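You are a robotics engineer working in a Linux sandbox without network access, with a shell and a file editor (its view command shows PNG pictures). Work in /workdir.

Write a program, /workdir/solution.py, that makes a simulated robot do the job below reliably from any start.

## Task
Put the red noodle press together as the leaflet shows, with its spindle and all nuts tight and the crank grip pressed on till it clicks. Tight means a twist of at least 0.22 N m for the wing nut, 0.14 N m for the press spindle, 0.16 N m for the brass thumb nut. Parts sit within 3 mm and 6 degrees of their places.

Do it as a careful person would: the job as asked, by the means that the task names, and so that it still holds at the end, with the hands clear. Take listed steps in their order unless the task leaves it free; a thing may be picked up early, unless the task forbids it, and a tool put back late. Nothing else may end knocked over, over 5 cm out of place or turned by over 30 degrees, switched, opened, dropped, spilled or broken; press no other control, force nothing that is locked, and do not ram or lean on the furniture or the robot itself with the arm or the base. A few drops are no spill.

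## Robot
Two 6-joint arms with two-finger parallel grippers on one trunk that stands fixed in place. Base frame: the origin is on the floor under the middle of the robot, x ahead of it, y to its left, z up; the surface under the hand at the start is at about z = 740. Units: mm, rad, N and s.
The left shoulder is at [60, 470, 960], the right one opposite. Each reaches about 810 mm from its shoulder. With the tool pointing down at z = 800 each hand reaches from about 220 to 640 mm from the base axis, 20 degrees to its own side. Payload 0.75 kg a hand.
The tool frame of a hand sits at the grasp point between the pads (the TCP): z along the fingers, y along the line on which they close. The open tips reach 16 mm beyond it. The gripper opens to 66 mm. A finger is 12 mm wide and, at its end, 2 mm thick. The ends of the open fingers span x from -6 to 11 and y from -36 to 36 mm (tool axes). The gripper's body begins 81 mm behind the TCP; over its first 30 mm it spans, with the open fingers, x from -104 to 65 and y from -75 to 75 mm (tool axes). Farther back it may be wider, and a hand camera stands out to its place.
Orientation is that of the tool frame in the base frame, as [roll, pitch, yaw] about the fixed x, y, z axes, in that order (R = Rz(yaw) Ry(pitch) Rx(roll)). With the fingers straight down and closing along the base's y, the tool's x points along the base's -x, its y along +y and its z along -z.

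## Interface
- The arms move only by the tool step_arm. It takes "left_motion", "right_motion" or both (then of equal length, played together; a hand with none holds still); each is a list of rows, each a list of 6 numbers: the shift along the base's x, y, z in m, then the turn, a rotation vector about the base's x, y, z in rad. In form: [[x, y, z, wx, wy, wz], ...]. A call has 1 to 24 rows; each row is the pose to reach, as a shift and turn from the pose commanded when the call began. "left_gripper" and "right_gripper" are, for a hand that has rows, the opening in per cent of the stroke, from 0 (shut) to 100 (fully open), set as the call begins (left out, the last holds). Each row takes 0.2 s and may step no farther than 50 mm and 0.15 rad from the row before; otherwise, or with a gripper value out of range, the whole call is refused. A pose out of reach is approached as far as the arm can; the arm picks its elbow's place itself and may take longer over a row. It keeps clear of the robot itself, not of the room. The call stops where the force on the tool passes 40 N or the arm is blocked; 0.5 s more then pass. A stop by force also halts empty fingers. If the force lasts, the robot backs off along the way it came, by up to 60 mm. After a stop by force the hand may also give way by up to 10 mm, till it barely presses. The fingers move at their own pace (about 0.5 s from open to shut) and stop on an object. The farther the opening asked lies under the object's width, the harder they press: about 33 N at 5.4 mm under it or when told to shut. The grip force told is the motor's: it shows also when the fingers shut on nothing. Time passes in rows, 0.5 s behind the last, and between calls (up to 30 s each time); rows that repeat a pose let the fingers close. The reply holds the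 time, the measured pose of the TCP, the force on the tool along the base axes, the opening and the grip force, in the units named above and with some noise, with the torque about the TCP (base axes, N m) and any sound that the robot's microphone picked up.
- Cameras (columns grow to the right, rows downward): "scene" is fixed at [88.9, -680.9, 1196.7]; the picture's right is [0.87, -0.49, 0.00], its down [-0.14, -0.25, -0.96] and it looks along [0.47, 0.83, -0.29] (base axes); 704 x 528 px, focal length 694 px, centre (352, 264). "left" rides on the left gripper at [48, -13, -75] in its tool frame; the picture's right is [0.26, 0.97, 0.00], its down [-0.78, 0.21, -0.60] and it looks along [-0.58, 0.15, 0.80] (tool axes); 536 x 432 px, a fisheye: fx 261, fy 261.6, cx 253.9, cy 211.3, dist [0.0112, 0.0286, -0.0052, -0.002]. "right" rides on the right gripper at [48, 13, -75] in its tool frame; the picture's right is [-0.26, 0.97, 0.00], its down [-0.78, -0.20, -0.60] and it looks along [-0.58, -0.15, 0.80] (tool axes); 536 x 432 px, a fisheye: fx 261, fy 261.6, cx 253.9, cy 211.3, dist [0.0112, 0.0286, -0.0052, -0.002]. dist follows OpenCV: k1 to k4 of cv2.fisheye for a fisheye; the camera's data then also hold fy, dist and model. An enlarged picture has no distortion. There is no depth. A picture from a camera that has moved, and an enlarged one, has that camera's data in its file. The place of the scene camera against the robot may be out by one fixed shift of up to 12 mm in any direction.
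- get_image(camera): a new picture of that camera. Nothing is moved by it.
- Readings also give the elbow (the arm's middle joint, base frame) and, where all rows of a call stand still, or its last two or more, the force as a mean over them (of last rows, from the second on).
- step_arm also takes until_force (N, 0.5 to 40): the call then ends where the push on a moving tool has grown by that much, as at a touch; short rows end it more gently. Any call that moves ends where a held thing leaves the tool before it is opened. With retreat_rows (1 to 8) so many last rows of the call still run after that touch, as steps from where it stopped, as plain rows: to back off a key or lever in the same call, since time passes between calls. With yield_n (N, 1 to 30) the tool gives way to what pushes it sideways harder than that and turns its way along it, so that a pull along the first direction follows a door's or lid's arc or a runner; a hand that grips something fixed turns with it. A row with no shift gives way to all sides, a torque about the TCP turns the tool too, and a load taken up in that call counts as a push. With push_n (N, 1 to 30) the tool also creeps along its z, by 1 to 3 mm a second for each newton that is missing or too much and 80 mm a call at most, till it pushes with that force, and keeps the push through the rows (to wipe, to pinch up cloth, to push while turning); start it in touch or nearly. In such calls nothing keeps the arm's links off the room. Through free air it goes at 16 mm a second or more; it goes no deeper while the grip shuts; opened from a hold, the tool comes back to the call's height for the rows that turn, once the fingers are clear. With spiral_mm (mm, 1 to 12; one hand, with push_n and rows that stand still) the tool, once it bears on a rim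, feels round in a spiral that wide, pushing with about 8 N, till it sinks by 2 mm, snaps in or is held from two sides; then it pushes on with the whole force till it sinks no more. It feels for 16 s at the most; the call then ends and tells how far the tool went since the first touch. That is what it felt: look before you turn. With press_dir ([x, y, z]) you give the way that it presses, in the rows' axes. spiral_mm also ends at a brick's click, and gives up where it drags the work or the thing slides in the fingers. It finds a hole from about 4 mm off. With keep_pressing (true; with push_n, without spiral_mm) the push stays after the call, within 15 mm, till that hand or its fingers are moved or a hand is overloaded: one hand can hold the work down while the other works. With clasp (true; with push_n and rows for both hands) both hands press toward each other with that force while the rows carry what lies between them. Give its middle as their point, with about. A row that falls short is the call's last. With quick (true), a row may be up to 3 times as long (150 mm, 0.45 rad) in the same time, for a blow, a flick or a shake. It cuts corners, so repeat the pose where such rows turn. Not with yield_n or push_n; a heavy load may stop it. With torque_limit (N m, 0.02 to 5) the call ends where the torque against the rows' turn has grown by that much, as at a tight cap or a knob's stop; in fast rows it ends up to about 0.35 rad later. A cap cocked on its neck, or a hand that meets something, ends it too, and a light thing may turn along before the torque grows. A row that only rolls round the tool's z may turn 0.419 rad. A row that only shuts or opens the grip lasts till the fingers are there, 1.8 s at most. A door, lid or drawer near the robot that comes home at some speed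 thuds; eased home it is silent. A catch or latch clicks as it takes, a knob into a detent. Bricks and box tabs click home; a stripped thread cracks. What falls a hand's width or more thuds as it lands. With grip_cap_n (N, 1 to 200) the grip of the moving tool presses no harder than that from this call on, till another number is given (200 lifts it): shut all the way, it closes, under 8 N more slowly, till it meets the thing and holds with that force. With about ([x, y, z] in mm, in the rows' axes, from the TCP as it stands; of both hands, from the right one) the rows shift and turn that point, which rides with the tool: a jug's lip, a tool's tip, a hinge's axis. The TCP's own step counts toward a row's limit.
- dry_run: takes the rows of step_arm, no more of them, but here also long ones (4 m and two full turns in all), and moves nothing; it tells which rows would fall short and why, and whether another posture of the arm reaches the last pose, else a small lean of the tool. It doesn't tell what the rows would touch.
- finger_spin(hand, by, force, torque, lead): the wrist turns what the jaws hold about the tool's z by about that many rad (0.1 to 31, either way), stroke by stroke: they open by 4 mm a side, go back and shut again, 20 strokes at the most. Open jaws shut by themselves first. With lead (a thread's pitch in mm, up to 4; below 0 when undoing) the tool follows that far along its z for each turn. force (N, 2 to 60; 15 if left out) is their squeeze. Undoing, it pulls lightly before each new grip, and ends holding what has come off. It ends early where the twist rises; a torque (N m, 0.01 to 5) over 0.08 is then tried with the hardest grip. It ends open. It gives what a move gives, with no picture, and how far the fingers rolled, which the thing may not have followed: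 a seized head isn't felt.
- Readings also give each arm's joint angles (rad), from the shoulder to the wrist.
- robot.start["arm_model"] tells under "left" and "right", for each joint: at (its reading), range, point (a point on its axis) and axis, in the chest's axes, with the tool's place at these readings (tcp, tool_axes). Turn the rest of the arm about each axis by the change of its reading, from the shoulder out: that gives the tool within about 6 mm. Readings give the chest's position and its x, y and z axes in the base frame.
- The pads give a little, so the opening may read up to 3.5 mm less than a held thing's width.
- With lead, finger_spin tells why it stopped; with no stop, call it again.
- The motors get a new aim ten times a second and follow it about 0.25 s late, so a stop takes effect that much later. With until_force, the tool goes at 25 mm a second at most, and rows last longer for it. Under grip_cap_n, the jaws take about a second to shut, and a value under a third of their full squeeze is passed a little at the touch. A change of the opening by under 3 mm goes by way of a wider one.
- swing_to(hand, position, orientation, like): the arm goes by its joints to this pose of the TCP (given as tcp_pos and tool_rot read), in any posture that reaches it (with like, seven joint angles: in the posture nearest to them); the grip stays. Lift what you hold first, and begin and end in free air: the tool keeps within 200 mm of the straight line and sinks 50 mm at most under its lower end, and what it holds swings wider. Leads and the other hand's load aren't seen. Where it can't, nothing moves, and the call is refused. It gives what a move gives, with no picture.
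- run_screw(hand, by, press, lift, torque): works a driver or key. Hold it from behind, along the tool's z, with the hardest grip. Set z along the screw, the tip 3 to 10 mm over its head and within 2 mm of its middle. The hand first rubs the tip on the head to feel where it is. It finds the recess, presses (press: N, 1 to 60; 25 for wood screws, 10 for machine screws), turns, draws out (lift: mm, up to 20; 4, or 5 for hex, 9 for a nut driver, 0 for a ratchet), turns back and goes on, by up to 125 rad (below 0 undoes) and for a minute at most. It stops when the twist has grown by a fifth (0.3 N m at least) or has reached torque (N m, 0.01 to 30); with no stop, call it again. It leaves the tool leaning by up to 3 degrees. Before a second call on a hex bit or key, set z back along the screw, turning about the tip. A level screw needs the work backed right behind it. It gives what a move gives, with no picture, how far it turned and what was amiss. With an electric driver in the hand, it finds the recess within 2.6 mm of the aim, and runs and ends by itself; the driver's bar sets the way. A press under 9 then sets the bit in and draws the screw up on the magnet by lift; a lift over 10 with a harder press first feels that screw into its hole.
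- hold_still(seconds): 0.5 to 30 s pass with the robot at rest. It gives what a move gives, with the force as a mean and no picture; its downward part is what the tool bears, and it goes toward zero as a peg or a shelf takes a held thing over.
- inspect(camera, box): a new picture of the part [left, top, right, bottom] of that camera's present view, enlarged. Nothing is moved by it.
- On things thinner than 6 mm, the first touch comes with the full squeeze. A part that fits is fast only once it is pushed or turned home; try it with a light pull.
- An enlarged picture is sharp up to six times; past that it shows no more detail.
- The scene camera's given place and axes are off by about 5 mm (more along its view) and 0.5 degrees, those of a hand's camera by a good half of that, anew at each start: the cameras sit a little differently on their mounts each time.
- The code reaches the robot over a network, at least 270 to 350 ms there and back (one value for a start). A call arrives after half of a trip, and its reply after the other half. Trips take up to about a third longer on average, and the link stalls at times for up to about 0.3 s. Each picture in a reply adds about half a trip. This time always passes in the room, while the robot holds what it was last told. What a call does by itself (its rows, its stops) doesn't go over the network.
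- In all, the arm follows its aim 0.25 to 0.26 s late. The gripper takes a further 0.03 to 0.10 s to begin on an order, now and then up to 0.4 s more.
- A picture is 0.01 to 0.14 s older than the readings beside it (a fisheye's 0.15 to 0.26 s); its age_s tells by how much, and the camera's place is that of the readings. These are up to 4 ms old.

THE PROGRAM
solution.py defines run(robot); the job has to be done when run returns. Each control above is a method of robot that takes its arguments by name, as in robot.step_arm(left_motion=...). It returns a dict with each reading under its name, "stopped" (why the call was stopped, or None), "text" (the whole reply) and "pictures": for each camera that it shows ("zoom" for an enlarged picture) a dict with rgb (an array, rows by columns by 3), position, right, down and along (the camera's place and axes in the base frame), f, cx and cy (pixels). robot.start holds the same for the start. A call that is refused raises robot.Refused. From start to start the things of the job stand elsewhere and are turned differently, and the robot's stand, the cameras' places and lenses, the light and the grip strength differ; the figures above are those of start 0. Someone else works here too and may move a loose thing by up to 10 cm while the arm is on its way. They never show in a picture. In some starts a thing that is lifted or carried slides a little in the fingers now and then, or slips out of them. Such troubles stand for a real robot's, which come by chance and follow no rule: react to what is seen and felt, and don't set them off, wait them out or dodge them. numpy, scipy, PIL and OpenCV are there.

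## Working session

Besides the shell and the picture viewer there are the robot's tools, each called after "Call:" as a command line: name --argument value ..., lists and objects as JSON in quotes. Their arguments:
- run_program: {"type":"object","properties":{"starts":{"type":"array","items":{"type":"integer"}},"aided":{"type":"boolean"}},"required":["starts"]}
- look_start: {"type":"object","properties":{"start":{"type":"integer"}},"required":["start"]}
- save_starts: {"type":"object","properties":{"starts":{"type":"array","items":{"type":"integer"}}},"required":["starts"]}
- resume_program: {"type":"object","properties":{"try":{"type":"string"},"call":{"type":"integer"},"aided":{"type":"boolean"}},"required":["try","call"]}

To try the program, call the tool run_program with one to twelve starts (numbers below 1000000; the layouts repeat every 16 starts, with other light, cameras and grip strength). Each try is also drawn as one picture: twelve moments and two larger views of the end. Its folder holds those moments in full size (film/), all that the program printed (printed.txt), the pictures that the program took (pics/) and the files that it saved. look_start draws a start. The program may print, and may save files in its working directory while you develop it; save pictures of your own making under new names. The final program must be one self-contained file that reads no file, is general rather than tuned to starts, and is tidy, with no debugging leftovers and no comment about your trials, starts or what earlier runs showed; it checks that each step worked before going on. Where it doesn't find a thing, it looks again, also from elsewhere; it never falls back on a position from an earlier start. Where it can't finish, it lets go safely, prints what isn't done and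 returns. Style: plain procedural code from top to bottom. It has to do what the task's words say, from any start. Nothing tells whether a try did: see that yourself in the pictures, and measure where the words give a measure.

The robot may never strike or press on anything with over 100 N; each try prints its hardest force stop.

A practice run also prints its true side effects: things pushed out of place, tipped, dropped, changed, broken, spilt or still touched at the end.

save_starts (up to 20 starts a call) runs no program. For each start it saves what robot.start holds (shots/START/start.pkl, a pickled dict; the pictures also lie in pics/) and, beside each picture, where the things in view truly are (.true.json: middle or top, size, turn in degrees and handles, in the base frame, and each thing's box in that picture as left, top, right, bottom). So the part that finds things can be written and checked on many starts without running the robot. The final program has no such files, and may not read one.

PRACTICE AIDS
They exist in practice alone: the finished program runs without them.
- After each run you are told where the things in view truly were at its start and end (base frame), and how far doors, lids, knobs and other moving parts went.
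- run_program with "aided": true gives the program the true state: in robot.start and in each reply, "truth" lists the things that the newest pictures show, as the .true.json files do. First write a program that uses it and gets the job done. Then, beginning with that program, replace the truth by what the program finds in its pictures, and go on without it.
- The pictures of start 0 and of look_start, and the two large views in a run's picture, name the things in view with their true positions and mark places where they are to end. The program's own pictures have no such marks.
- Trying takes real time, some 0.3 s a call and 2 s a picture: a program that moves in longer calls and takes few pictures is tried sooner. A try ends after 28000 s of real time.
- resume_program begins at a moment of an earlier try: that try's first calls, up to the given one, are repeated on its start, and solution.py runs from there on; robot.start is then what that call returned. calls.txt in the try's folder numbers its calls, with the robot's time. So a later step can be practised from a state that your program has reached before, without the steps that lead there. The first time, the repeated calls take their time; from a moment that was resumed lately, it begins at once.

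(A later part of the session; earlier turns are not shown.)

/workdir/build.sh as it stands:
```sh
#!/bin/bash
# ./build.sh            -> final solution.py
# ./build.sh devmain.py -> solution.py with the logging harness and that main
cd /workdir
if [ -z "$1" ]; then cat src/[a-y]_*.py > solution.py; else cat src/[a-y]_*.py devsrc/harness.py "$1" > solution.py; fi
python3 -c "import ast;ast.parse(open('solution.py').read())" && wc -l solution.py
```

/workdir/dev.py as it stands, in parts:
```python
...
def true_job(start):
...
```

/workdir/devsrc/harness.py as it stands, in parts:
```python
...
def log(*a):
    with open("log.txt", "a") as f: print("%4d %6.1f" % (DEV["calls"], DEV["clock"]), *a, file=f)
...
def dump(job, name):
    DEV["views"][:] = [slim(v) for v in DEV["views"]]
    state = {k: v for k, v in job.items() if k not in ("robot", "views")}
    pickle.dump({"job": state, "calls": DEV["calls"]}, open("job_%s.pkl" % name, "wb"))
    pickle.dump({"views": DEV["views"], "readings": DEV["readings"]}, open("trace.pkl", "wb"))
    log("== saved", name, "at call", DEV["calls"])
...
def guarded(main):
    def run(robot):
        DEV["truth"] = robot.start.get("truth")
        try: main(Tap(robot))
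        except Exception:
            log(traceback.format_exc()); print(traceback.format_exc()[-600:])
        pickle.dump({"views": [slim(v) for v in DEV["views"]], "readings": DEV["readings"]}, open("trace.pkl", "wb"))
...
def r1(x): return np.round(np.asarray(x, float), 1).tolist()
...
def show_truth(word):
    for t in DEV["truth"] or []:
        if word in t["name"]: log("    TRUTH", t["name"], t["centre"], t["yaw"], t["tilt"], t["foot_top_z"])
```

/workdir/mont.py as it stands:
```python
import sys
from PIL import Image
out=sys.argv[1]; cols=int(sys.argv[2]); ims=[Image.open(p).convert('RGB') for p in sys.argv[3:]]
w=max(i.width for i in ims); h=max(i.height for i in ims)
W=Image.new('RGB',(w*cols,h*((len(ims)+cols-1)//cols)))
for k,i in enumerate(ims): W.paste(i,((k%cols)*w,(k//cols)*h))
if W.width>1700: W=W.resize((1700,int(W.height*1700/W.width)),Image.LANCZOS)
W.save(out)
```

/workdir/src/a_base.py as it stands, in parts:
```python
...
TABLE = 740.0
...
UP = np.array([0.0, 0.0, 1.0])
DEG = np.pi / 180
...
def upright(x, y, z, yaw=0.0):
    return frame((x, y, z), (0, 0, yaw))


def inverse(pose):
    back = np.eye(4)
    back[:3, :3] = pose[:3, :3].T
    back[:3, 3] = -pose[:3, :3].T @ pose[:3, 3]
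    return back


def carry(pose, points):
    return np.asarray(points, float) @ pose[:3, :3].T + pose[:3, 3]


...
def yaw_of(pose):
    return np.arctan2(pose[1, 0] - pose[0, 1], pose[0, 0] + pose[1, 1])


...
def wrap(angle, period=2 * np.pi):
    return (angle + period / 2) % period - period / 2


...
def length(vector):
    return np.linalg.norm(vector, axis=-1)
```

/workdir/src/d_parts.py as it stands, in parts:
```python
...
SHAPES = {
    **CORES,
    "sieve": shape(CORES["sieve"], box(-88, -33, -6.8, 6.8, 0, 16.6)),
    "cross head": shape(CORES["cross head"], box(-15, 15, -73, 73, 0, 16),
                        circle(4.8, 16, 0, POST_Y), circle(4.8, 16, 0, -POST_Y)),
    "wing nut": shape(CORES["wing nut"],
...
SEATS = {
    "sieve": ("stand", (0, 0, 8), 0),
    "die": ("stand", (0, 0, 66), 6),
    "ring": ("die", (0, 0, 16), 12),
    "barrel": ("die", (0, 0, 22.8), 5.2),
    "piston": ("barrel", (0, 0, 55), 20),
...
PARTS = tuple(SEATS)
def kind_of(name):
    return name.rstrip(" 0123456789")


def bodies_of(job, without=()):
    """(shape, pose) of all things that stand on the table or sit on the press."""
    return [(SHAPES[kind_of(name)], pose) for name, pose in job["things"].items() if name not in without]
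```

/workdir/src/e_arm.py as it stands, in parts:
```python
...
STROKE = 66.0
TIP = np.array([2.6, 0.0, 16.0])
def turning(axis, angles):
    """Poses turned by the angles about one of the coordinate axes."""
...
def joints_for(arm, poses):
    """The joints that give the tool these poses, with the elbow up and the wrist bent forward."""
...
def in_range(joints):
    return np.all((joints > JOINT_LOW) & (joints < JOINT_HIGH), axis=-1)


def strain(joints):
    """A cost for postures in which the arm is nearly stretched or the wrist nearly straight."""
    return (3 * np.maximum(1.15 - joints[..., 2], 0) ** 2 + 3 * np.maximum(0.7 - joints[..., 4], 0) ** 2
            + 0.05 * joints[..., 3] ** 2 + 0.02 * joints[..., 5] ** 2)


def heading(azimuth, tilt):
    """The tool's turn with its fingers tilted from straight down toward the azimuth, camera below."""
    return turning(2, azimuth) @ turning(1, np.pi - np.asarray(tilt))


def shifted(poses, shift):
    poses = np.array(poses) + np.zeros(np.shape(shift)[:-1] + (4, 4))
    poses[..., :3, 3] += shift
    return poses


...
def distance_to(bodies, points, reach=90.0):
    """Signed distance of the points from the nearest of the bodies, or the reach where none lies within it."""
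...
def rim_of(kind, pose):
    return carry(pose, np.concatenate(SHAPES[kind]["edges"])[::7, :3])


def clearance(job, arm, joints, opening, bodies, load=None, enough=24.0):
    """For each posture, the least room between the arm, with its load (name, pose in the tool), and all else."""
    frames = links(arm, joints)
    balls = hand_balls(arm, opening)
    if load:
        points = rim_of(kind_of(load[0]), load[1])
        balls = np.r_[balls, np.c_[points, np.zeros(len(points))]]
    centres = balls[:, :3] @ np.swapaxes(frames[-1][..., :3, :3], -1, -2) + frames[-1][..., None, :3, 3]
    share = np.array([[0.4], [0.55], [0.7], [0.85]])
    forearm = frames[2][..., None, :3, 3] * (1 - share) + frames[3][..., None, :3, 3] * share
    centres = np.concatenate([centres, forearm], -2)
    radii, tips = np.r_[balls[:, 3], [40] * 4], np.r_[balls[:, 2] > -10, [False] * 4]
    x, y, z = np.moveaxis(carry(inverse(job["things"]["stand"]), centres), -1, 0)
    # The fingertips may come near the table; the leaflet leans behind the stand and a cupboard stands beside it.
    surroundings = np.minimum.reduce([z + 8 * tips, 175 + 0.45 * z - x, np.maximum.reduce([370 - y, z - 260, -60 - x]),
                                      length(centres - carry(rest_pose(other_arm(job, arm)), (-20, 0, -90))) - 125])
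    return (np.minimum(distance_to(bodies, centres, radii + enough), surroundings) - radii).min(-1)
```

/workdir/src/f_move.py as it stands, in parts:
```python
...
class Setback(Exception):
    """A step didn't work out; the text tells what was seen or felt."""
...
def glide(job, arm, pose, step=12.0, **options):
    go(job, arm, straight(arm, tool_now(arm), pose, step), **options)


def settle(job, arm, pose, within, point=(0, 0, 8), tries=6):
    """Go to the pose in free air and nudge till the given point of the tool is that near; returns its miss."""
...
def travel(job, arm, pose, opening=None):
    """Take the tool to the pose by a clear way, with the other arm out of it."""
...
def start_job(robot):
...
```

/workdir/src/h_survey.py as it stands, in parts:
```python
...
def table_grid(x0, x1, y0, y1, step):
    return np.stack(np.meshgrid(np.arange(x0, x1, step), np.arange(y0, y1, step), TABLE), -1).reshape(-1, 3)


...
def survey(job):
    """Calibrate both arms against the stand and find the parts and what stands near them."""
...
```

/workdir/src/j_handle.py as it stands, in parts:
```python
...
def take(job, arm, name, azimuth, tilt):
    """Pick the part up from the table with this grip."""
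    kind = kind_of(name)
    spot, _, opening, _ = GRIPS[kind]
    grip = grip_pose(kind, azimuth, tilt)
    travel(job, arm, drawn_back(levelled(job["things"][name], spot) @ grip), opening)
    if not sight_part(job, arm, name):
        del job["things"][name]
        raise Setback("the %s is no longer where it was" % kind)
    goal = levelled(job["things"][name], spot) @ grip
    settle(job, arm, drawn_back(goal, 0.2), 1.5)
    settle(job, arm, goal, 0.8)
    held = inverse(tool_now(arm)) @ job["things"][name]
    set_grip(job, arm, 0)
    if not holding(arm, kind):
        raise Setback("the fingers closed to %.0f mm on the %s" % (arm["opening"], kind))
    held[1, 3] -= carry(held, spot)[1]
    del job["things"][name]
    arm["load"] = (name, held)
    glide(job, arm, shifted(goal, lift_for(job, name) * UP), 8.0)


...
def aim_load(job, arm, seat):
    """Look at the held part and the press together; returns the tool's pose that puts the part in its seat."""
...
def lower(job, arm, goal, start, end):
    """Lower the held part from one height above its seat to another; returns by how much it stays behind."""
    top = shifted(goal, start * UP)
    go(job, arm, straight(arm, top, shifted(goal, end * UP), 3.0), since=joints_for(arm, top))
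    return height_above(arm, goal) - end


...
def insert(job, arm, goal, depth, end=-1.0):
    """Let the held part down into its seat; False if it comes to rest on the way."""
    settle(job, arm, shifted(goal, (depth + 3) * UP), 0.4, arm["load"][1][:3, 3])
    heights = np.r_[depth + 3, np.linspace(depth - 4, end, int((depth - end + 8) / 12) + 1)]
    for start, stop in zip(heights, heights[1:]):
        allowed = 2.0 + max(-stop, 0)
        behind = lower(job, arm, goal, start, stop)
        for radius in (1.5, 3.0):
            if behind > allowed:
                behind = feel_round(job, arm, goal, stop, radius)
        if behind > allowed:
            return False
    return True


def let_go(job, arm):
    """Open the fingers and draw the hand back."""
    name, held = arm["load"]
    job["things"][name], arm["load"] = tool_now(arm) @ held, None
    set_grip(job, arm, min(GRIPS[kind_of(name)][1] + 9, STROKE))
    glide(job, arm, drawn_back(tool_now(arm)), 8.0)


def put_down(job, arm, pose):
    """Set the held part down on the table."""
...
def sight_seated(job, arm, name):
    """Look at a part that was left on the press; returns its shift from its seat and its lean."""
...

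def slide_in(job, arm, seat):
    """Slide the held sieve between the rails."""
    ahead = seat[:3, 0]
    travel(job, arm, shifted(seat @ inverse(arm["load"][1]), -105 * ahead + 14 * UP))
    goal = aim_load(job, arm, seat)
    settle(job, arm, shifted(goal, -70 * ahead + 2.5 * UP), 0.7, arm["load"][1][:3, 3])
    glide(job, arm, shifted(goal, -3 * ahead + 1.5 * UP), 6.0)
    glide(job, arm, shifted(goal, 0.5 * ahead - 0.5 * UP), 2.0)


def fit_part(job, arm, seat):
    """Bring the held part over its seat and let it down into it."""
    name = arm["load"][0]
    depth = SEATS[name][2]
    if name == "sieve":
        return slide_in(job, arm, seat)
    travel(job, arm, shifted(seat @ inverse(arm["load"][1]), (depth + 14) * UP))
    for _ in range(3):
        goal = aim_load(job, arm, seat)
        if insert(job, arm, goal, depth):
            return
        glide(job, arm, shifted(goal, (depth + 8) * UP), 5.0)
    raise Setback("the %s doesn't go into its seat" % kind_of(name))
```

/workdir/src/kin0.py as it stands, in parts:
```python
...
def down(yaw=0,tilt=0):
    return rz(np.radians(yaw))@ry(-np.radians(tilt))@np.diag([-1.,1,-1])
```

```bash
cd /workdir; cat > src/i_plan.py <<'E'
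# ---------------------------------------------------------------- choosing grips
# A grip is an azimuth in the part's frame and a tilt of the fingers from straight down.

AZIMUTHS = np.arange(36) * 10 * DEG
TILTS = np.array([0, 10, 20, 28, 35, 42, 48, 55, 63]) * DEG
# Where the fingertips' lowest corner goes, the width held, the opening before, and the handiest tilt.
GRIPS = {
    "sieve": ((-68, 0, 3), 13.6, 32, 0.3),
    "die": ((0, 0, 18), 41.6, 56, 0.55),
    "ring": ((0, 0, 1.2), 54, 66, 0.5),
    "barrel": ((0, 0, 45), 52, 66, 0.7),
    "piston": ((0, 0, 23), 42, 56, 0.6),
    "cross head": ((0, 0, 3), 30, 46, 0.5),
    "wing nut": ((0, 0, 2), 16, 30, 0.6),
    "spindle": ((0, 0, 87), 28, 44, 0.8),
    "wheel": ((0, 0, 11.5), 26, 40, 0.65),
    "thumb nut": ((0, 0, 7), 27, 41, 0.7),
    "crank grip": ((0, 0, 13), 16, 30, 0.7),
}
# The grips that a part's shape allows, and the turns of it that its seat allows, in steps of the azimuths.
GRIP_SIDES = {"sieve": [0], "cross head": [9, 27], "wing nut": [35, 0, 1, 17, 18, 19]}
SEAT_TURNS = {"sieve": [0], "cross head": [0, 18], "wheel": [0, 9, 18, 27]}
SCREWED = ("wing nut", "spindle", "thumb nut")


def grip_pose(kind, azimuth, tilt):
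    """The tool's pose in the part's frame, with the pads over its axis."""
    turn = heading(azimuth, tilt)
    beyond = 5 * np.sin(tilt) - 5.6 * np.cos(tilt)
    ahead = np.stack(np.broadcast_arrays(beyond * np.cos(azimuth), beyond * np.sin(azimuth), 0), -1)
    return shifted(turn, GRIPS[kind][0] + ahead - turn[..., :3, :3] @ (TIP + (5.6, 0, 0)))


def drawn_back(poses, share=1.0):
    """The tool, drawn back from a grip so that its camera has the part in full view."""
    return shifted(poses, share * (15 * UP - 45 * poses[..., :3, 2]))


def way_costs(job, arm, ways, opening, bodies, costs=0.0):
    """Add what it costs to go through each list of poses: infinity where the arm can't or would touch something."""
    joints = joints_for(arm, np.stack(ways))
    able = in_range(joints).all(0) & (abs(np.diff(joints, axis=0)).max((0, -1), initial=0) < 1.2) & np.isfinite(costs)
    room = np.where(able, 24.0, 0)
    for stop in joints:
        able = room > 2
        if able.any():
            room[able] = np.minimum(room[able], clearance(job, arm, stop[able], opening, bodies))
    return np.maximum(costs, np.where(room > 2, strain(joints).max(0) + 6 / np.maximum(room - 1, 1), np.inf))


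def lift_for(name):
    return 58 if name == "spindle" else 30


def table_costs(job, arm, name, pose, sides=None):
    """The cost of each grip (azimuth, tilt) for taking the part up from this pose, or putting it down there."""
    kind, others = kind_of(name), bodies_of(job, [name])
    sides = GRIP_SIDES.get(kind, range(36)) if sides is None else sides
    grips = pose @ grip_pose(kind, AZIMUTHS[sides, None], TILTS)
    costs = np.full((36, len(TILTS)), np.inf)
    costs[sides] = way_costs(job, arm, [drawn_back(grips, share) for share in (0, 0.3, 0.6, 1)], GRIPS[kind][2], others)
    costs[sides] = way_costs(job, arm, [shifted(grips, lift_for(name) * UP)], GRIPS[kind][1], others, costs[sides])
    return costs


def seat_of(job, name):
    """The part's pose on the finished press, before any turn about its own axis."""
    mate, spot, _ = SEATS[name]
    pose = job["things"][mate]
    return upright(*carry(pose, spot), yaw_of(pose))


def stroke_room(costs):
    """For each azimuth, by how many steps the hand can turn clockwise from there."""
    able = np.isfinite(costs)
    return np.cumprod([np.roll(able, steps, 0) for steps in range(16)], 0).sum(0) - 1


def seat_costs(job, arm, name):
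    """The cost of each grip, told in the seat's frame, for bringing the part to its seat and leaving it there."""
    kind, bodies, width = kind_of(name), bodies_of(job, [name]), GRIPS[kind_of(name)][1]
    grips = seat_of(job, name) @ grip_pose(kind, AZIMUTHS[:, None], TILTS)
    above = shifted(grips, (26 if name == "sieve" else SEATS[name][2] + 12) * UP)
    costs = way_costs(job, arm, [grips, drawn_back(grips, 0.5), drawn_back(grips)], min(width + 9, STROKE), bodies)
    if kind in SCREWED:
        costs = costs + 0.25 * (10 - np.minimum(stroke_room(costs), 10))
    back = above[..., :3, 0] * (1, 1, 0)
    sideways = [-job["things"]["stand"][:3, 0]] + [back / length(back)[..., None]] * (name != "sieve")
    costs = np.min([way_costs(job, arm, [shifted(above, far * way) for far in (0, 20, 45, 80)], width, bodies, costs)
                    for way in sideways], 0)
    return costs + 1.5 * (TILTS - GRIPS[kind][3]) ** 2


def best_match(taking, leaving, turns):
    """The cheapest (cost, azimuth, tilt, turn) that both takes a part up and leaves it, so turned."""
    totals = np.stack([taking + np.roll(leaving, -turn, 0) for turn in turns], -1)
    side, tilt, turn = np.unravel_index(totals.argmin(), totals.shape)
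    return totals.min(), AZIMUTHS[side], TILTS[tilt], AZIMUTHS[turns[turn]]


def free_places(job, name):
    """Poses among the parts on the table in which this one can be put down for a moment, the roomiest first."""
    kind, stand, others = kind_of(name), job["things"]["stand"], bodies_of(job, [name])
    spots = carry(stand, table_grid(-240, -80, -190, 200, 20.0) - TABLE * UP)
    room = np.min([distance_to(others, spots + z * UP) for z in (5, 60)], 0)
    liking, places = np.minimum(room, 80) - 0.05 * length(spots - spots.mean(0)), []
    for _ in range(14):
        spot = spots[liking.argmax()]
        liking[length(spots - spot) < 45] = -np.inf
        for yaw in np.array([-40, 40, 0, -80, 80]) * DEG if kind in GRIP_SIDES else [0]:
            pose = upright(*spot, yaw - AZIMUTHS[GRIP_SIDES.get(kind, [0])[0]] * (kind != "wing nut"))
            rim = rim_of(kind, pose)
            if distance_to(others, rim).min() > 12 and carry(inverse(stand), rim)[:, 0].min() > -280:
                places.append(pose)
    return places


def plan_move(job, name):
    """How to bring the part to its seat: (arm, azimuth, tilt, its pose when let go, whether that is the seat)."""
    kind, arms, pose = kind_of(name), list(job["arms"].values()), job["things"][name]
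    seat, turns = seat_of(job, name), SEAT_TURNS.get(kind, range(36))
    leaving = [seat_costs(job, arm, name) for arm in arms]

    def direct(start):
        return min((best_match(table_costs(job, arm, name, start), costs, turns) + (index,)
                    for index, (arm, costs) in enumerate(zip(arms, leaving))), key=lambda match: match[0])

    cost, azimuth, tilt, turn, index = direct(pose)
    best = (cost, arms[index], azimuth, tilt, seat @ turning(2, turn), True)
    sides = [0, 18] if name == "sieve" else None
    taking = [table_costs(job, arm, name, pose, sides) + 0.5 * TILTS for arm in arms]
    least = np.min(leaving) + np.min(taking) + 2.5
    for stop in free_places(job, name) if name != "spindle" else []:
        if best[0] <= least + 0.5:
            break
        onward = direct(stop)[0] + 1.5
        for arm, costs in zip(arms, taking) if onward < best[0] else ():
            cost, azimuth, tilt, turn = best_match(costs, table_costs(job, arm, name, stop, sides),
                                                   [0] if kind in GRIP_SIDES else range(36))
            if cost + onward < best[0]:
                best = (cost + onward, arm, azimuth, tilt, stop @ turning(2, turn), False)
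    if np.isinf(best[0]):
        raise Setback("no grip can bring the %s to its seat" % kind)
    job["cost"] = best[0]
    return best[1:]


E
cat > /tmp/t2.py <<'E'
exec(open('/workdir/dev.py').read())
for s in map(int,sys.argv[1:]):
    job=true_job(s); job['fitted']=[]; t=time.time(); txt=''
    for name in PARTS:
        txt+=' | '+name[:2]+name[-1]
        for k in range(3):
            try: arm,az,ti,pose,final=plan_move(job,name)
            except Setback: txt+=' FAIL'; job['things'][name]=seat_of(job,name); break
            txt+=' %s%.0f/%.0f:%.1f'%(arm['hand'][0],wrap(yaw_of(pose)+az)/DEG,ti/DEG,job['cost']); job['things'][name]=pose
            if final: break
        job['fitted'].append(name)
    print(s,'%.0fs'%(time.time()-t),txt,flush=True)
E
export OMP_NUM_THREADS=1; python3 /tmp/t2.py 0 1 2 3 4 5 6 7 > /tmp/o1 & python3 /tmp/t2.py 8 9 10 11 12 13 14 15 > /tmp/o2; wait; cat /tmp/o1 /tmp/o2
```

```text
0 4s  | sie l0/20:1.4 | die l0/42:1.1 | rig FAIL | bal l0/55:1.4 | pin l-20/28:3.4 | crd l-90/35:1.6 | wi1 FAIL | wi2 FAIL | spe l0/48:0.9 | whl r60/20:3.4 l-40/35:1.0 | tht l0/48:1.5 | crp l-40/35:1.2
1 4s  | sie r0/20:1.6 | die r0/42:1.1 | rig r0/42:2.6 | bal l0/55:1.4 | pin l-80/48:4.0 | crd l-90/48:2.0 | wi1 FAIL | wi2 FAIL | spe r80/55:1.0 | whl r50/42:1.5 | tht r80/48:2.1 | crp l-110/28:3.7 r60/48:1.2
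2 4s  | sie l0/20:1.4 | die l0/42:1.1 | rig l0/42:2.7 | bal l0/55:1.4 | pin l-20/28:3.4 | crd l-90/28:1.5 | wi1 FAIL | wi2 FAIL | spe l0/48:0.9 | whl r60/20:3.3 l-40/35:1.0 | tht l0/48:1.6 | crp l-40/35:1.2
3 5s  | sie l0/20:2.9 | die r0/42:1.0 | rig r-0/42:3.0 | bal r0/48:1.2 | pin FAIL | crd l-40/20:4.4 r90/48:1.4 | wi1 FAIL | wi2 FAIL | spe r80/55:1.0 | whl r20/42:1.3 | tht r90/55:2.2 | crp r60/48:1.2
4 4s  | sie r0/42:2.0 | die l0/35:3.6 | rig l0/48:2.9 | bal l0/48:1.3 | pin l-10/48:3.6 | crd l-90/55:2.7 | wi1 FAIL | wi2 FAIL | spe r70/63:2.0 | whl r60/20:3.7 l-40/48:1.2 | tht l-10/55:2.9 | crp r60/10:3.4 l-40/42:1.2
5 3s  | sie FAIL | die l0/42:1.1 | rig l0/42:2.7 | bal l0/48:1.2 | pin l-20/28:3.4 | crd l-90/35:1.6 | wi1 FAIL | wi2 FAIL | spe l0/48:0.9 | whl r60/55:2.5 | tht FAIL | crp l-70/48:1.7
6 3s  | sie l0/10:1.7 | die l0/42:1.1 | rig l0/42:2.7 | bal l0/48:1.2 | pin l-20/28:3.3 | crd l-90/42:1.2 | wi1 FAIL | wi2 FAIL | spe l0/48:0.9 | whl r40/55:2.8 | tht l0/48:1.5 | crp FAIL
7 4s  | sie r40/0:4.2 l0/20:1.5 | die l0/42:1.0 | rig l0/42:3.1 | bal l0/42:1.5 | pin l-20/28:3.4 | crd l40/0:4.0 l-90/42:1.2 | wi1 FAIL | wi2 FAIL | spe l0/48:0.9 | whl r60/20:3.3 l-40/35:1.0 | tht FAIL | crp l-70/48:1.2
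8 3s  | sie l0/20:1.6 | die l0/42:1.2 | rig l-0/42:2.8 | bal l0/48:1.3 | pin l-20/28:3.3 | crd l-90/10:1.9 | wi1 FAIL | wi2 FAIL | spe l-10/35:0.6 | whl l-30/48:2.6 | tht l-0/35:1.3 | crp l-40/35:1.1
9 3s  | sie l0/0:1.8 | die l0/42:1.2 | rig FAIL | bal l0/48:1.2 | pin l-20/28:3.4 | crd l-90/10:1.9 | wi1 FAIL | wi2 FAIL | spe l-10/35:0.6 | whl l-70/35:3.7 | tht l0/35:1.3 | crp l10/42:1.4
10 3s  | sie l-140/20:4.5 l0/20:1.5 | die l0/42:1.1 | rig FAIL | bal l0/42:1.4 | pin l-20/28:3.4 | crd l-90/35:1.6 | wi1 FAIL | wi2 FAIL | spe l0/48:0.9 | whl r60/55:2.4 | tht l0/48:1.5 | crp r50/55:1.8
11 4s  | sie l0/10:1.4 | die l0/42:1.1 | rig l0/42:2.7 | bal l0/48:1.2 | pin l-20/35:3.5 | crd l-90/35:1.2 | wi1 FAIL | wi2 FAIL | spe l0/48:0.9 | whl r60/20:3.3 l-50/35:1.0 | tht FAIL | crp l-70/48:1.2
12 6s  | sie l0/10:1.6 | die l0/42:1.5 | rig l-70/0:6.6 l0/42:2.9 | bal l-0/55:1.3 | pin l-10/28:3.4 | crd l-90/0:1.5 | wi1 FAIL | wi2 FAIL | spe l-30/35:0.6 | whl l-20/28:1.1 | tht l-20/35:1.4 | crp l10/35:1.2
13 3s  | sie l0/10:1.5 | die l0/42:1.1 | rig l0/42:2.7 | bal l0/42:1.4 | pin l-80/48:4.1 | crd l-90/28:1.5 | wi1 FAIL | wi2 FAIL | spe l0/48:0.9 | whl r50/55:2.2 | tht l0/48:1.5 | crp l-50/42:3.4
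14 4s  | sie r0/42:2.2 | die l0/42:1.1 | rig l0/42:2.7 | bal l0/48:1.2 | pin l-20/35:3.3 | crd l-90/48:1.4 | wi1 FAIL | wi2 FAIL | spe r80/55:1.4 | whl r70/48:2.8 | tht l-10/48:2.1 | crp r60/10:4.9 l-70/48:1.3
15 3s  | sie l0/10:1.5 | die l0/42:1.2 | rig l0/42:2.8 | bal l0/42:1.8 | pin l-20/28:3.4 | crd l-90/28:1.4 | wi1 FAIL | wi2 FAIL | spe l-10/35:0.6 | whl FAIL | tht l0/35:1.4 | crp l10/42:1.4
```

```bash
cd /workdir; python3 - <<'E'
s=open('src/e_arm.py').read()
s=s.replace('''    return (np.minimum(distance_to(bodies, centres, radii + enough), surroundings) - radii).min(-1)''',
'''    return (np.minimum(distance_to(bodies, centres, radii + enough) + 2.5 * tips, surroundings) - radii).min(-1)''')
s=s.replace("np.r_[balls[:, 2] > -10, [False] * 4]","np.r_[balls[:, 2] > 0, [False] * 4]")
s=s.replace("    # The fingertips may come near the table; the","    # The fingertips may come nearer than the rest. The")
open('src/e_arm.py','w').write(s)
s=open('src/i_plan.py').read()
s=s.replace('''for share in (0, 0.3, 0.6, 1)], GRIPS[kind][2], others)''','''for share in (0, 0.3, 0.6, 1)], GRIPS[kind][2],
                             others + [(SHAPES[kind], pose)])''')
s=s.replace('"wing nut": ((0, 0, 2), 16','"wing nut": ((0, 0, 2.5), 16')
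s=s.replace('"die": ((0, 0, 18), 41.6','"die": ((0, 0, 18.3), 41.6')
open('src/i_plan.py','w').write(s)
s=open('src/j_handle.py').read()
s=s.replace('''    settle(job, arm, drawn_back(goal, 0.2), 1.5)
    settle(job, arm, goal, 0.8)
''','''    glide(job, arm, drawn_back(goal, 0.3), 8.0)
    glide(job, arm, drawn_back(goal, 0.12), 4.0)
    settle(job, arm, goal, 0.9)
''')
s=s.replace("lift_for(job, name)","lift_for(name)")
s=s.replace('''    settle(job, arm, shifted(goal, (depth + 3) * UP), 0.4, arm["load"][1][:3, 3])
''','''    glide(job, arm, shifted(goal, (depth + 7) * UP), 4.0)
    settle(job, arm, shifted(goal, (depth + 3) * UP), 0.6, arm["load"][1][:3, 3])
''')
i=s.index('def slide_in'); j=s.index('def fit_part')
s=s[:i]+'''def slide_in(job, arm, seat):
    """Bring the held sieve in under the platform and slide it home between the rails."""
    ahead, loose = seat[:3, 0], bodies_of(job, ["stand"])
    starts = [far for far in (80, 60, 40) if distance_to(loose, rim_of("sieve", seat) - far * ahead + 26 * UP).min() > 5]
    travel(job, arm, shifted(seat @ inverse(arm["load"][1]), 26 * UP - max(starts, default=20) * ahead))
    goal = aim_load(job, arm, seat)
    slide = max([far for far in (40, 25, 12) if distance_to(loose, rim_of("sieve", seat) - far * ahead).min() > 5], default=0)
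    settle(job, arm, shifted(goal, 11 * UP - slide * ahead), 0.7, arm["load"][1][:3, 3])
    glide(job, arm, shifted(goal, 2.5 * UP - slide * ahead), 4.0)
    settle(job, arm, shifted(goal, 2 * UP), 0.9, arm["load"][1][:3, 3], 3)
    lower(job, arm, goal, 2, -1)


'''+s[j:]
open('src/j_handle.py','w').write(s)
E
cat > devsrc/m2.py <<'E'
def main(robot):
    job = start_job(robot)
    survey(job)
    log({k: r1(np.r_[p[:2, 3], yaw_of(p) / DEG]) for k, p in job["things"].items()})
    dump(job, "survey")
    for name in PARTS[:6]:
        while True:
            arm, azimuth, tilt, pose, final = plan_move(job, name)
            take(job, arm, name, azimuth, tilt)
            if final: break
            put_down(job, arm, pose)
        fit_part(job, arm, pose)
        let_go(job, arm)
        sight_seated(job, arm, name); show_truth(kind_of(name))
        job["fitted"].append(name)
        dump(job, name.replace(" ", ""))
run = guarded(main)
E
sed -i 's/print(traceback.format_exc()\[-600:\])/print(traceback.format_exc()[-150:])/' devsrc/harness.py
export OMP_NUM_THREADS=1; python3 /tmp/t2.py 12 4 1 | sed 's/.*crd/crd/'; ./build.sh devsrc/m2.py
```

```text
crd l-90/0:1.5 | wi1 l-20/28:2.3 | wi2 l-40/20:2.4 | spe l-30/35:1.0 | whl l-40/28:2.5 | tht l-20/35:1.4 | crp l0/35:1.5
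crd l-90/55:2.7 | wi1 l10/48:2.6 | wi2 r130/0:6.3 r80/55:3.2 | spe r70/63:2.4 | whl r90/28:8.6 l-60/55:2.8 | tht l-20/55:2.7 | crp r30/55:1.6
crd l-90/55:2.0 | wi1 l0/42:2.5 | wi2 r80/35:2.3 | spe r80/55:1.4 | whl r50/42:2.6 | tht r90/55:2.3 | crp l-30/28:5.0 r60/48:1.5
1512 solution.py
```

Call:
run_program --starts '[12,1,4]' --aided true

```text
start 12: the program ran to its end; ended at 111 s after 39 calls; force stops 0; side effects: none; picture: runs/011_start12/film.png
truly, at the start (base frame, mm): blue catch sieve middle [248.0, 252.0, 749.0], turned 7.0 degrees; brass noodle die middle [358.0, 285.0, 754.0], turned -175.0 degrees; orange sealing ring middle [557.0, 167.0, 743.0], turned -164.0 degrees; steel dough barrel middle [569.0, 312.0, 777.0], turned -137.0 degrees; white piston middle [410.0, 381.0, 757.0], turned 95.0 degrees; red cross head middle [316.0, 442.0, 750.0], turned 0.0 degrees; black hand wheel middle [525.0, 53.0, 755.0], turned -96.0 degrees; wing nut middle [320.0, 68.0, 751.0], turned 18.0 degrees; wing nut middle [267.0, 121.0, 751.0], turned 136.0 degrees; press spindle middle [401.0, 32.0, 811.0], turned -90.0 degrees; brass thumb nut middle [360.0, 205.0, 750.0], turned 174.0 degrees; wooden crank grip middle [346.0, 372.0, 758.0], turned -100.0 degrees; green cracker tub middle [281.0, -77.0, 774.0], turned -101.0 degrees; blue cracker tub middle [376.0, -77.0, 774.0], turned -83.0 degrees; red cracker tub middle [281.0, -165.0, 774.0], turned -110.0 degrees; yellow cracker tub middle [376.0, -165.0, 774.0], turned -92.0 degrees
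truly, at the end (base frame, mm): blue catch sieve middle [284.0, 308.0, 748.0], turned 15.0 degrees; brass noodle die middle [358.0, 285.0, 754.0], turned -175.0 degrees; orange sealing ring middle [557.0, 167.0, 743.0], turned -164.0 degrees; steel dough barrel middle [569.0, 312.0, 777.0], turned -137.0 degrees; white piston middle [410.0, 381.0, 757.0], turned 95.0 degrees; red cross head middle [316.0, 442.0, 750.0], turned 0.0 degrees; black hand wheel middle [525.0, 53.0, 755.0], turned -96.0 degrees; wing nut middle [320.0, 68.0, 751.0], turned 18.0 degrees; wing nut middle [267.0, 121.0, 751.0], turned 136.0 degrees; press spindle middle [401.0, 32.0, 811.0], turned -90.0 degrees; brass thumb nut middle [360.0, 205.0, 750.0], turned 174.0 degrees; wooden crank grip middle [346.0, 372.0, 758.0], turned -100.0 degrees; green cracker tub middle [281.0, -77.0, 774.0], turned -101.0 degrees; blue cracker tub middle [376.0, -77.0, 774.0], turned -83.0 degrees; brown carton back bottom flap middle [270.0, -495.0, 751.0], turned to 0.0 degrees (shut 90.0, open 0.0); brown carton back wall middle [356.0, -495.0, 751.0], turned to 178.0 degrees (shut 90.0, open 0.0)
truly, parts that move: brown carton back bottom flap turns from 90 (shut) to 0 (open) degrees: 0 at the start, 0 to 0 on the way, 0 at the end; brown carton back wall turns from 90 (shut) to 0 (open) degrees: 178 at the start, 178 to 178 on the way, 178 at the end; brown carton front bottom flap turns from 90 (shut) to 0 (open) degrees: 0 at the start, 0 to 0 on the way, 0 at the end; brown carton left bottom flap turns from 90 (shut) to 0 (open) degrees: 0 at the start, 0 to 0 on the way, 0 at the end; brown carton back top flap turns from 90 (shut) to 0 (open) degrees: 0 at the start, 0 to 0 on the way, 0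 at the end
solution.py", line 1252, in take
    raise Setback("the %s is no longer where it was" % kind)
<run_path>.Setback: the sieve is no longer where it was

start 1: the program ran to its end; ended at 163 s after 77 calls; force stops 0; side effects: none; picture: runs/011_start1/film.png
truly, at the start (base frame, mm): blue catch sieve middle [335.0, -55.0, 749.0], turned -3.0 degrees; brass noodle die middle [425.0, 70.0, 754.0], turned 25.0 degrees; orange sealing ring middle [249.0, 127.0, 743.0], turned -136.0 degrees; steel dough barrel middle [550.0, 162.0, 777.0], turned 57.0 degrees; white piston middle [621.0, 53.0, 757.0], turned -17.0 degrees; red cross head middle [335.0, 204.0, 750.0], turned 1.0 degrees; black hand wheel middle [577.0, -208.0, 755.0], turned -122.0 degrees; wing nut middle [310.0, -156.0, 751.0], turned -51.0 degrees; wing nut middle [335.0, 51.0, 751.0], turned 131.0 degrees; press spindle middle [451.0, -218.0, 811.0], turned -90.0 degrees; brass thumb nut middle [409.0, -108.0, 750.0], turned 55.0 degrees; wooden crank grip middle [624.0, 136.0, 758.0], turned 84.0 degrees; green cracker tub middle [331.0, -327.0, 774.0], turned -101.0 degrees; blue cracker tub middle [426.0, -327.0, 774.0], turned -83.0 degrees; red cracker tub middle [331.0, -415.0, 774.0], turned -110.0 degrees; purple cracker tub middle [521.0, -327.0, 774.0], turned -65.0 degrees
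truly, at the end (base frame, mm): blue catch sieve middle [482.0, -22.0, 756.0], turned -90.0 degrees; brass noodle die middle [511.0, -23.0, 820.0], turned 5.0 degrees; orange sealing ring middle [249.0, 127.0, 743.0], turned -136.0 degrees; steel dough barrel middle [550.0, 162.0, 777.0], turned 57.0 degrees; white piston middle [621.0, 53.0, 757.0], turned -17.0 degrees; red cross head middle [335.0, 204.0, 750.0], turned 1.0 degrees; black hand wheel middle [577.0, -208.0, 755.0], turned -122.0 degrees; wing nut middle [310.0, -156.0, 751.0], turned -51.0 degrees; wing nut middle [335.0, 51.0, 751.0], turned 131.0 degrees; press spindle middle [451.0, -218.0, 811.0], turned -90.0 degrees; brass thumb nut middle [409.0, -108.0, 750.0], turned 55.0 degrees; wooden crank grip middle [624.0, 136.0, 758.0], turned 84.0 degrees; green cracker tub middle [331.0, -327.0, 774.0], turned -101.0 degrees
truly, parts that move: brown carton left bottom flap turns from 90 (shut) to 0 (open) degrees: 0 at the start, 0 to 0 on the way, 0 at the end
"solution.py", line 1252, in take
    raise Setback("the %s is no longer where it was" % kind)
<run_path>.Setback: the ring is no longer where it was

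start 4: the program ran to its end; ended at 149 s after 61 calls; force stops 0; side effects: sp sieve is still touched; picture: runs/011_start4/film.png
truly, at the start (base frame, mm): blue catch sieve middle [305.0, 82.0, 748.0], turned 17.0 degrees; brass noodle die middle [642.0, 143.0, 754.0], turned 156.0 degrees; orange sealing ring middle [410.0, 54.0, 743.0], turned 30.0 degrees; steel dough barrel middle [587.0, 230.0, 777.0], turned 95.0 degrees; white piston middle [493.0, 176.0, 757.0], turned 33.0 degrees; red cross head middle [455.0, 259.0, 750.0], turned 7.0 degrees; black hand wheel middle [613.0, -159.0, 755.0], turned 117.0 degrees; wing nut middle [375.0, -127.0, 751.0], turned -96.0 degrees; wing nut middle [488.0, -94.0, 751.0], turned -84.0 degrees; press spindle middle [501.0, -168.0, 811.0], turned -90.0 degrees; brass thumb nut middle [423.0, -54.0, 750.0], turned 53.0 degrees; wooden crank grip middle [399.0, -195.0, 758.0], turned -68.0 degrees; green cracker tub middle [381.0, -277.0, 774.0], turned -101.0 degrees; blue cracker tub middle [476.0, -277.0, 774.0], turned -83.0 degrees; red cracker tub middle [381.0, -365.0, 774.0], turned -110.0 degrees
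truly, at the end (base frame, mm): blue catch sieve middle [454.0, 25.0, 784.0], turned -90.0 degrees; brass noodle die middle [642.0, 143.0, 754.0], turned 156.0 degrees; orange sealing ring middle [410.0, 54.0, 743.0], turned 30.0 degrees; steel dough barrel middle [587.0, 230.0, 777.0], turned 95.0 degrees; white piston middle [493.0, 176.0, 757.0], turned 33.0 degrees; red cross head middle [455.0, 259.0, 750.0], turned 7.0 degrees; black hand wheel middle [613.0, -159.0, 755.0], turned 117.0 degrees; wing nut middle [375.0, -127.0, 751.0], turned -96.0 degrees; wing nut middle [488.0, -94.0, 751.0], turned -84.0 degrees; press spindle middle [501.0, -168.0, 811.0], turned -90.0 degrees; brass thumb nut middle [423.0, -54.0, 750.0], turned 53.0 degrees; wooden crank grip middle [399.0, -195.0, 758.0], turned -68.0 degrees; green cracker tub middle [381.0, -277.0, 774.0], turned -101.0 degrees; blue cracker tub middle [476.0, -277.0, 774.0], turned -83.0 degrees; purple cracker tub middle [571.0, -277.0, 774.0], turned -65.0 degrees; red cracker tub middle [381.0, -365.0, 774.0], turned -110.0 degrees
truly, parts that move: brown carton left bottom flap turns from 90 (shut) to 0 (open) degrees: 0 at the start, 0 to 0 on the way, 0 at the end; brown carton front bottom flap turns from 90 (shut) to 0 (open) degrees: 0 at the start, 0 to 0 on the way, 0 at the end
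])
  File "solution.py", line 1292, in sight_press
    raise Setback("the press isn't clearly seen")
<run_path>.Setback: the press isn't clearly seen
```

```bash
cd /workdir; grep -v "find_stand\|sight_stand\|File\|\^\^\|~~" runs/011_start1/log.txt | sed -n '3,60p' | cut -c1-130; grep "fit in" runs/011_start4/log.txt | tail -5 | cut -c1-130; python3 mont.py /tmp/a.png 4 $(ls runs/011_start1/fits/*.jpg | tail -6) $(ls runs/011_start4/fits/*.jpg | tail -2)
```

```text
  28   54.4 {'stand': [513.6, -29.8, -0.6], 'sieve': [338.8, -33.0, 85.2], 'wheel': [577.5, -215.8, -122.4], 'cross head': [340.5,
  28   54.4 == saved survey at call 28
  28   54.4   plan_move sieve right az 85 tilt 10 to [513.6, -29.8, 748.0] [0.0, 0.0, -0.6] True
  30   87.1     fit in sight_part 0.67 [1.9, 1.8, -0.5] [0.0, 0.0, 1.3] sd [0.1, 0.2, 0.4]
  37   96.5   settle miss 0.35/0.9 F[2.2, 3.4, -4.1]
  38   97.8   set_grip 0 -> 12.9
  41  104.9     fit in sight_load 0.61 [-0.5, -0.3, 0.2] [-0.4, -0.1, -0.1] sd [0.2, 0.1, 0.3]
  41  104.9     fit in sight_press 0.75 [0.1, 0.2, 0.6] [0.0, 0.0, -0.0] sd [1.8, 0.6, 0.7]
  43  108.7   settle miss 0.68/0.7 F[2.8, 2.5, 0.7]
  47  114.4   settle miss 0.94/0.9 F[4.5, 6.1, -0.1]
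  48  115.6   lower 2.0>-1.0 behind 0.5 side [-1.0, 0.6] F[1.3, 1.4, 3.7]
  49  117.3   set_grip 22.6 -> 22.8
  51  119.7     fit in sight_press 0.71 [0.2, -0.1, 1.1] [0.0, 0.1, -0.0] sd [0.2, 0.3, 0.4]
  51  119.7     fit in sight_seated 0.60 [-0.2, -0.0, -0.2] [0.1, 0.4, -0.2] sd [0.3, 0.2, 0.4]
  51  119.7   sight_seated sieve [-1.2, 0.9, -1.2] lean 0.2 share 0.60
  51  119.7     TRUTH blue catch sieve [482.0, -22.0, 756.0] -90.0 0 [748.0, 765.0]
  51  119.7 == saved sieve at call 51
  51  119.7   plan_move die right az 20 tilt 42 to [513.6, -29.8, 806.0] [0.0, 0.0, -20.6] True
  53  123.5     fit in sight_part 0.62 [0.8, 0.2, 0.7] [-0.0, 0.0, 0.0] sd [0.2, 0.1, 0.1]
  58  131.5   settle miss 0.35/0.9 F[3.0, 2.6, 0.9]
  59  132.7   set_grip 0 -> 40.8
  62  138.2     fit in sight_load 0.61 [0.4, -0.1, 0.2] [-0.1, -0.0, 0.0] sd [0.1, 0.1, 0.1]
  62  138.2     fit in sight_press 0.60 [0.8, -0.9, 0.1] [-0.2, -0.1, -0.0] sd [0.2, 0.2, 0.3]
  69  146.7   settle miss 0.59/0.6 F[-1.2, -0.6, -5.2]
  70  148.2   lower 9.0>2.0 behind 3.2 side [1.7, 0.3] F[0.6, 1.6, 1.6]
  71  153.5   feel_round r1.5 behind -1.3 side [0.9, -0.5] F[-3.2, -3.5, -0.6]
  72  154.7   lower 2.0>-1.0 behind 1.6 side [0.5, -0.2] F[-7.4, -7.9, -0.8]
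  73  155.9   set_grip 50.6 -> 50.7
  75  158.4     fit in sight_press 0.57 [-0.1, -0.9, 0.9] [-0.0, 0.3, 0.0] sd [0.2, 0.1, 0.2]
  75  158.4     fit in sight_seated 0.63 [-0.4, -0.1, -0.1] [-0.2, 0.3, 0.0] sd [0.3, 0.1, 0.2]
  75  158.4   sight_seated die [1.0, -0.3, -0.3] lean 0.2 share 0.63
  75  158.4     TRUTH brass noodle die [511.0, -23.0, 820.0] 5.0 0 [806.0, 834.0]
  75  158.4 == saved die at call 75
  75  158.4   plan_move ring right az 30 tilt 42 to [514.5, -30.1, 821.7] [0.0, 0.0, -30.9] True
  77  162.3     fit in sight_part 0.10 [2.2, -2.8, -0.1] [-0.0, 0.0, 0.0] sd [0.3, 0.2, 0.3]
  77  162.3 Traceback (most recent call last):
    try: main(Tap(robot))
    take(job, arm, name, azimuth, tilt)
    raise Setback("the %s is no longer where it was" % kind)
<run_path>.Setback: the ring is no longer where it was

  39  107.3     fit in sight_part 0.65 [1.2, 0.8, -0.1] [-0.0, 0.0, 0.3] sd [0.1, 0.1, 0.3]
  46  120.2     fit in sight_load 0.72 [0.5, 0.1, 0.3] [0.2, -0.2, 0.0] sd [0.1, 0.1, 0.3]
  54  136.7     fit in sight_part 0.71 [0.6, 0.3, 0.3] [0.0, -0.0, 0.0] sd [0.2, 0.3, 0.4]
  61  148.3     fit in sight_load 0.60 [-0.3, -0.3, -0.2] [0.2, 0.3, 0.3] sd [0.4, 0.1, 0.2]
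  61  148.3     fit in sight_press 0.00 [0.0, 0.0, 0.0] [0.0, 0.0, 0.0] sd [2.0, 2.0, 2.0]
```

View /tmp/a.png

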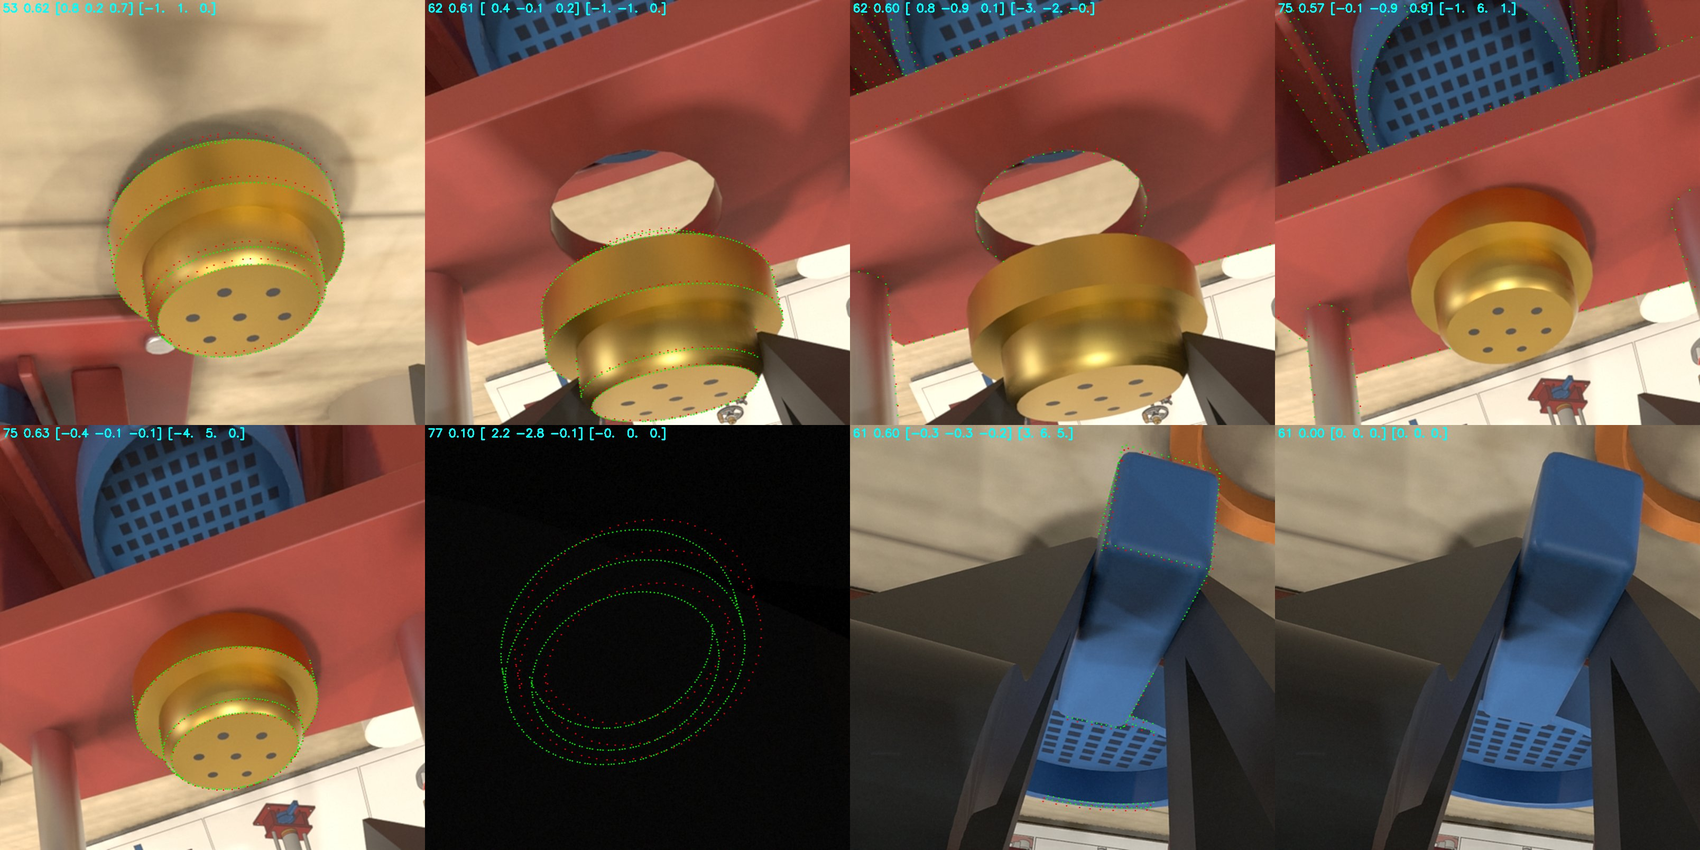

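```bash
cd /workdir; ls runs/011_start1/film; python3 - <<'E'
import pickle
t=pickle.load(open('runs/011_start1/trace.pkl','rb'))
for n,name,k,r in t['readings'][-1:]: print(n,r['text'][:1200].replace('\n',' | '))
E
python3 mont.py /tmp/a.png 2 $(ls runs/011_start1/film/*.png | tail -3 | head -2)
```

```text
00_0s.png
01_13s.png
02_26s.png
03_32s.png
04_45s.png
05_87s.png
06_98s.png
07_112s.png
08_126s.png
09_134s.png
10_153s.png
11_163s.png
76 clock: 162.3 | left_tcp_pos: [271.9, 479.0, 1089.4] | left_tool_rot: [3.091, 0.272, 3.137] | left_force: [-0.8, 0.2, -0.3] | left_moment: [0.03, 0.0, -0.01] | left_gripper_width: 66.0 | left_grip_force: 0.1 | left_joint angles: [0.005, -0.663, 0.0, 2.072, -0.051, 1.461, 0.005] | left_elbow: [-78.0, 470.9, 1233.0] | right_tcp_pos: [237.0, 107.7, 820.1] | right_tool_rot: [3.11, 0.747, -2.663] | right_force: [0.8, 2.1, 4.4] | right_moment: [-0.13, 0.19, 0.06] | right_gripper_width: 65.6 | right_grip_force: 0.0 | right_joint angles: [1.454, 0.808, 0.0, 1.318, -0.927, 0.749, 1.583] | right_elbow: [90.0, -213.9, 1124.1] | right hand out of reach, approached as far as the arm can: row 9 (row 9: the arm would meet the robot's body; short by 14.0 mm and 0.017 rad) | right joints allow a turn about the tool's z of: [0.524, 0.0] | chest position: [-0.0, 0.1, 960.1] | chest axes: [[1.0, 0.0, 0.0], [0.0, 1.0, 0.0], [0.0, 0.0, 1.0]]
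```

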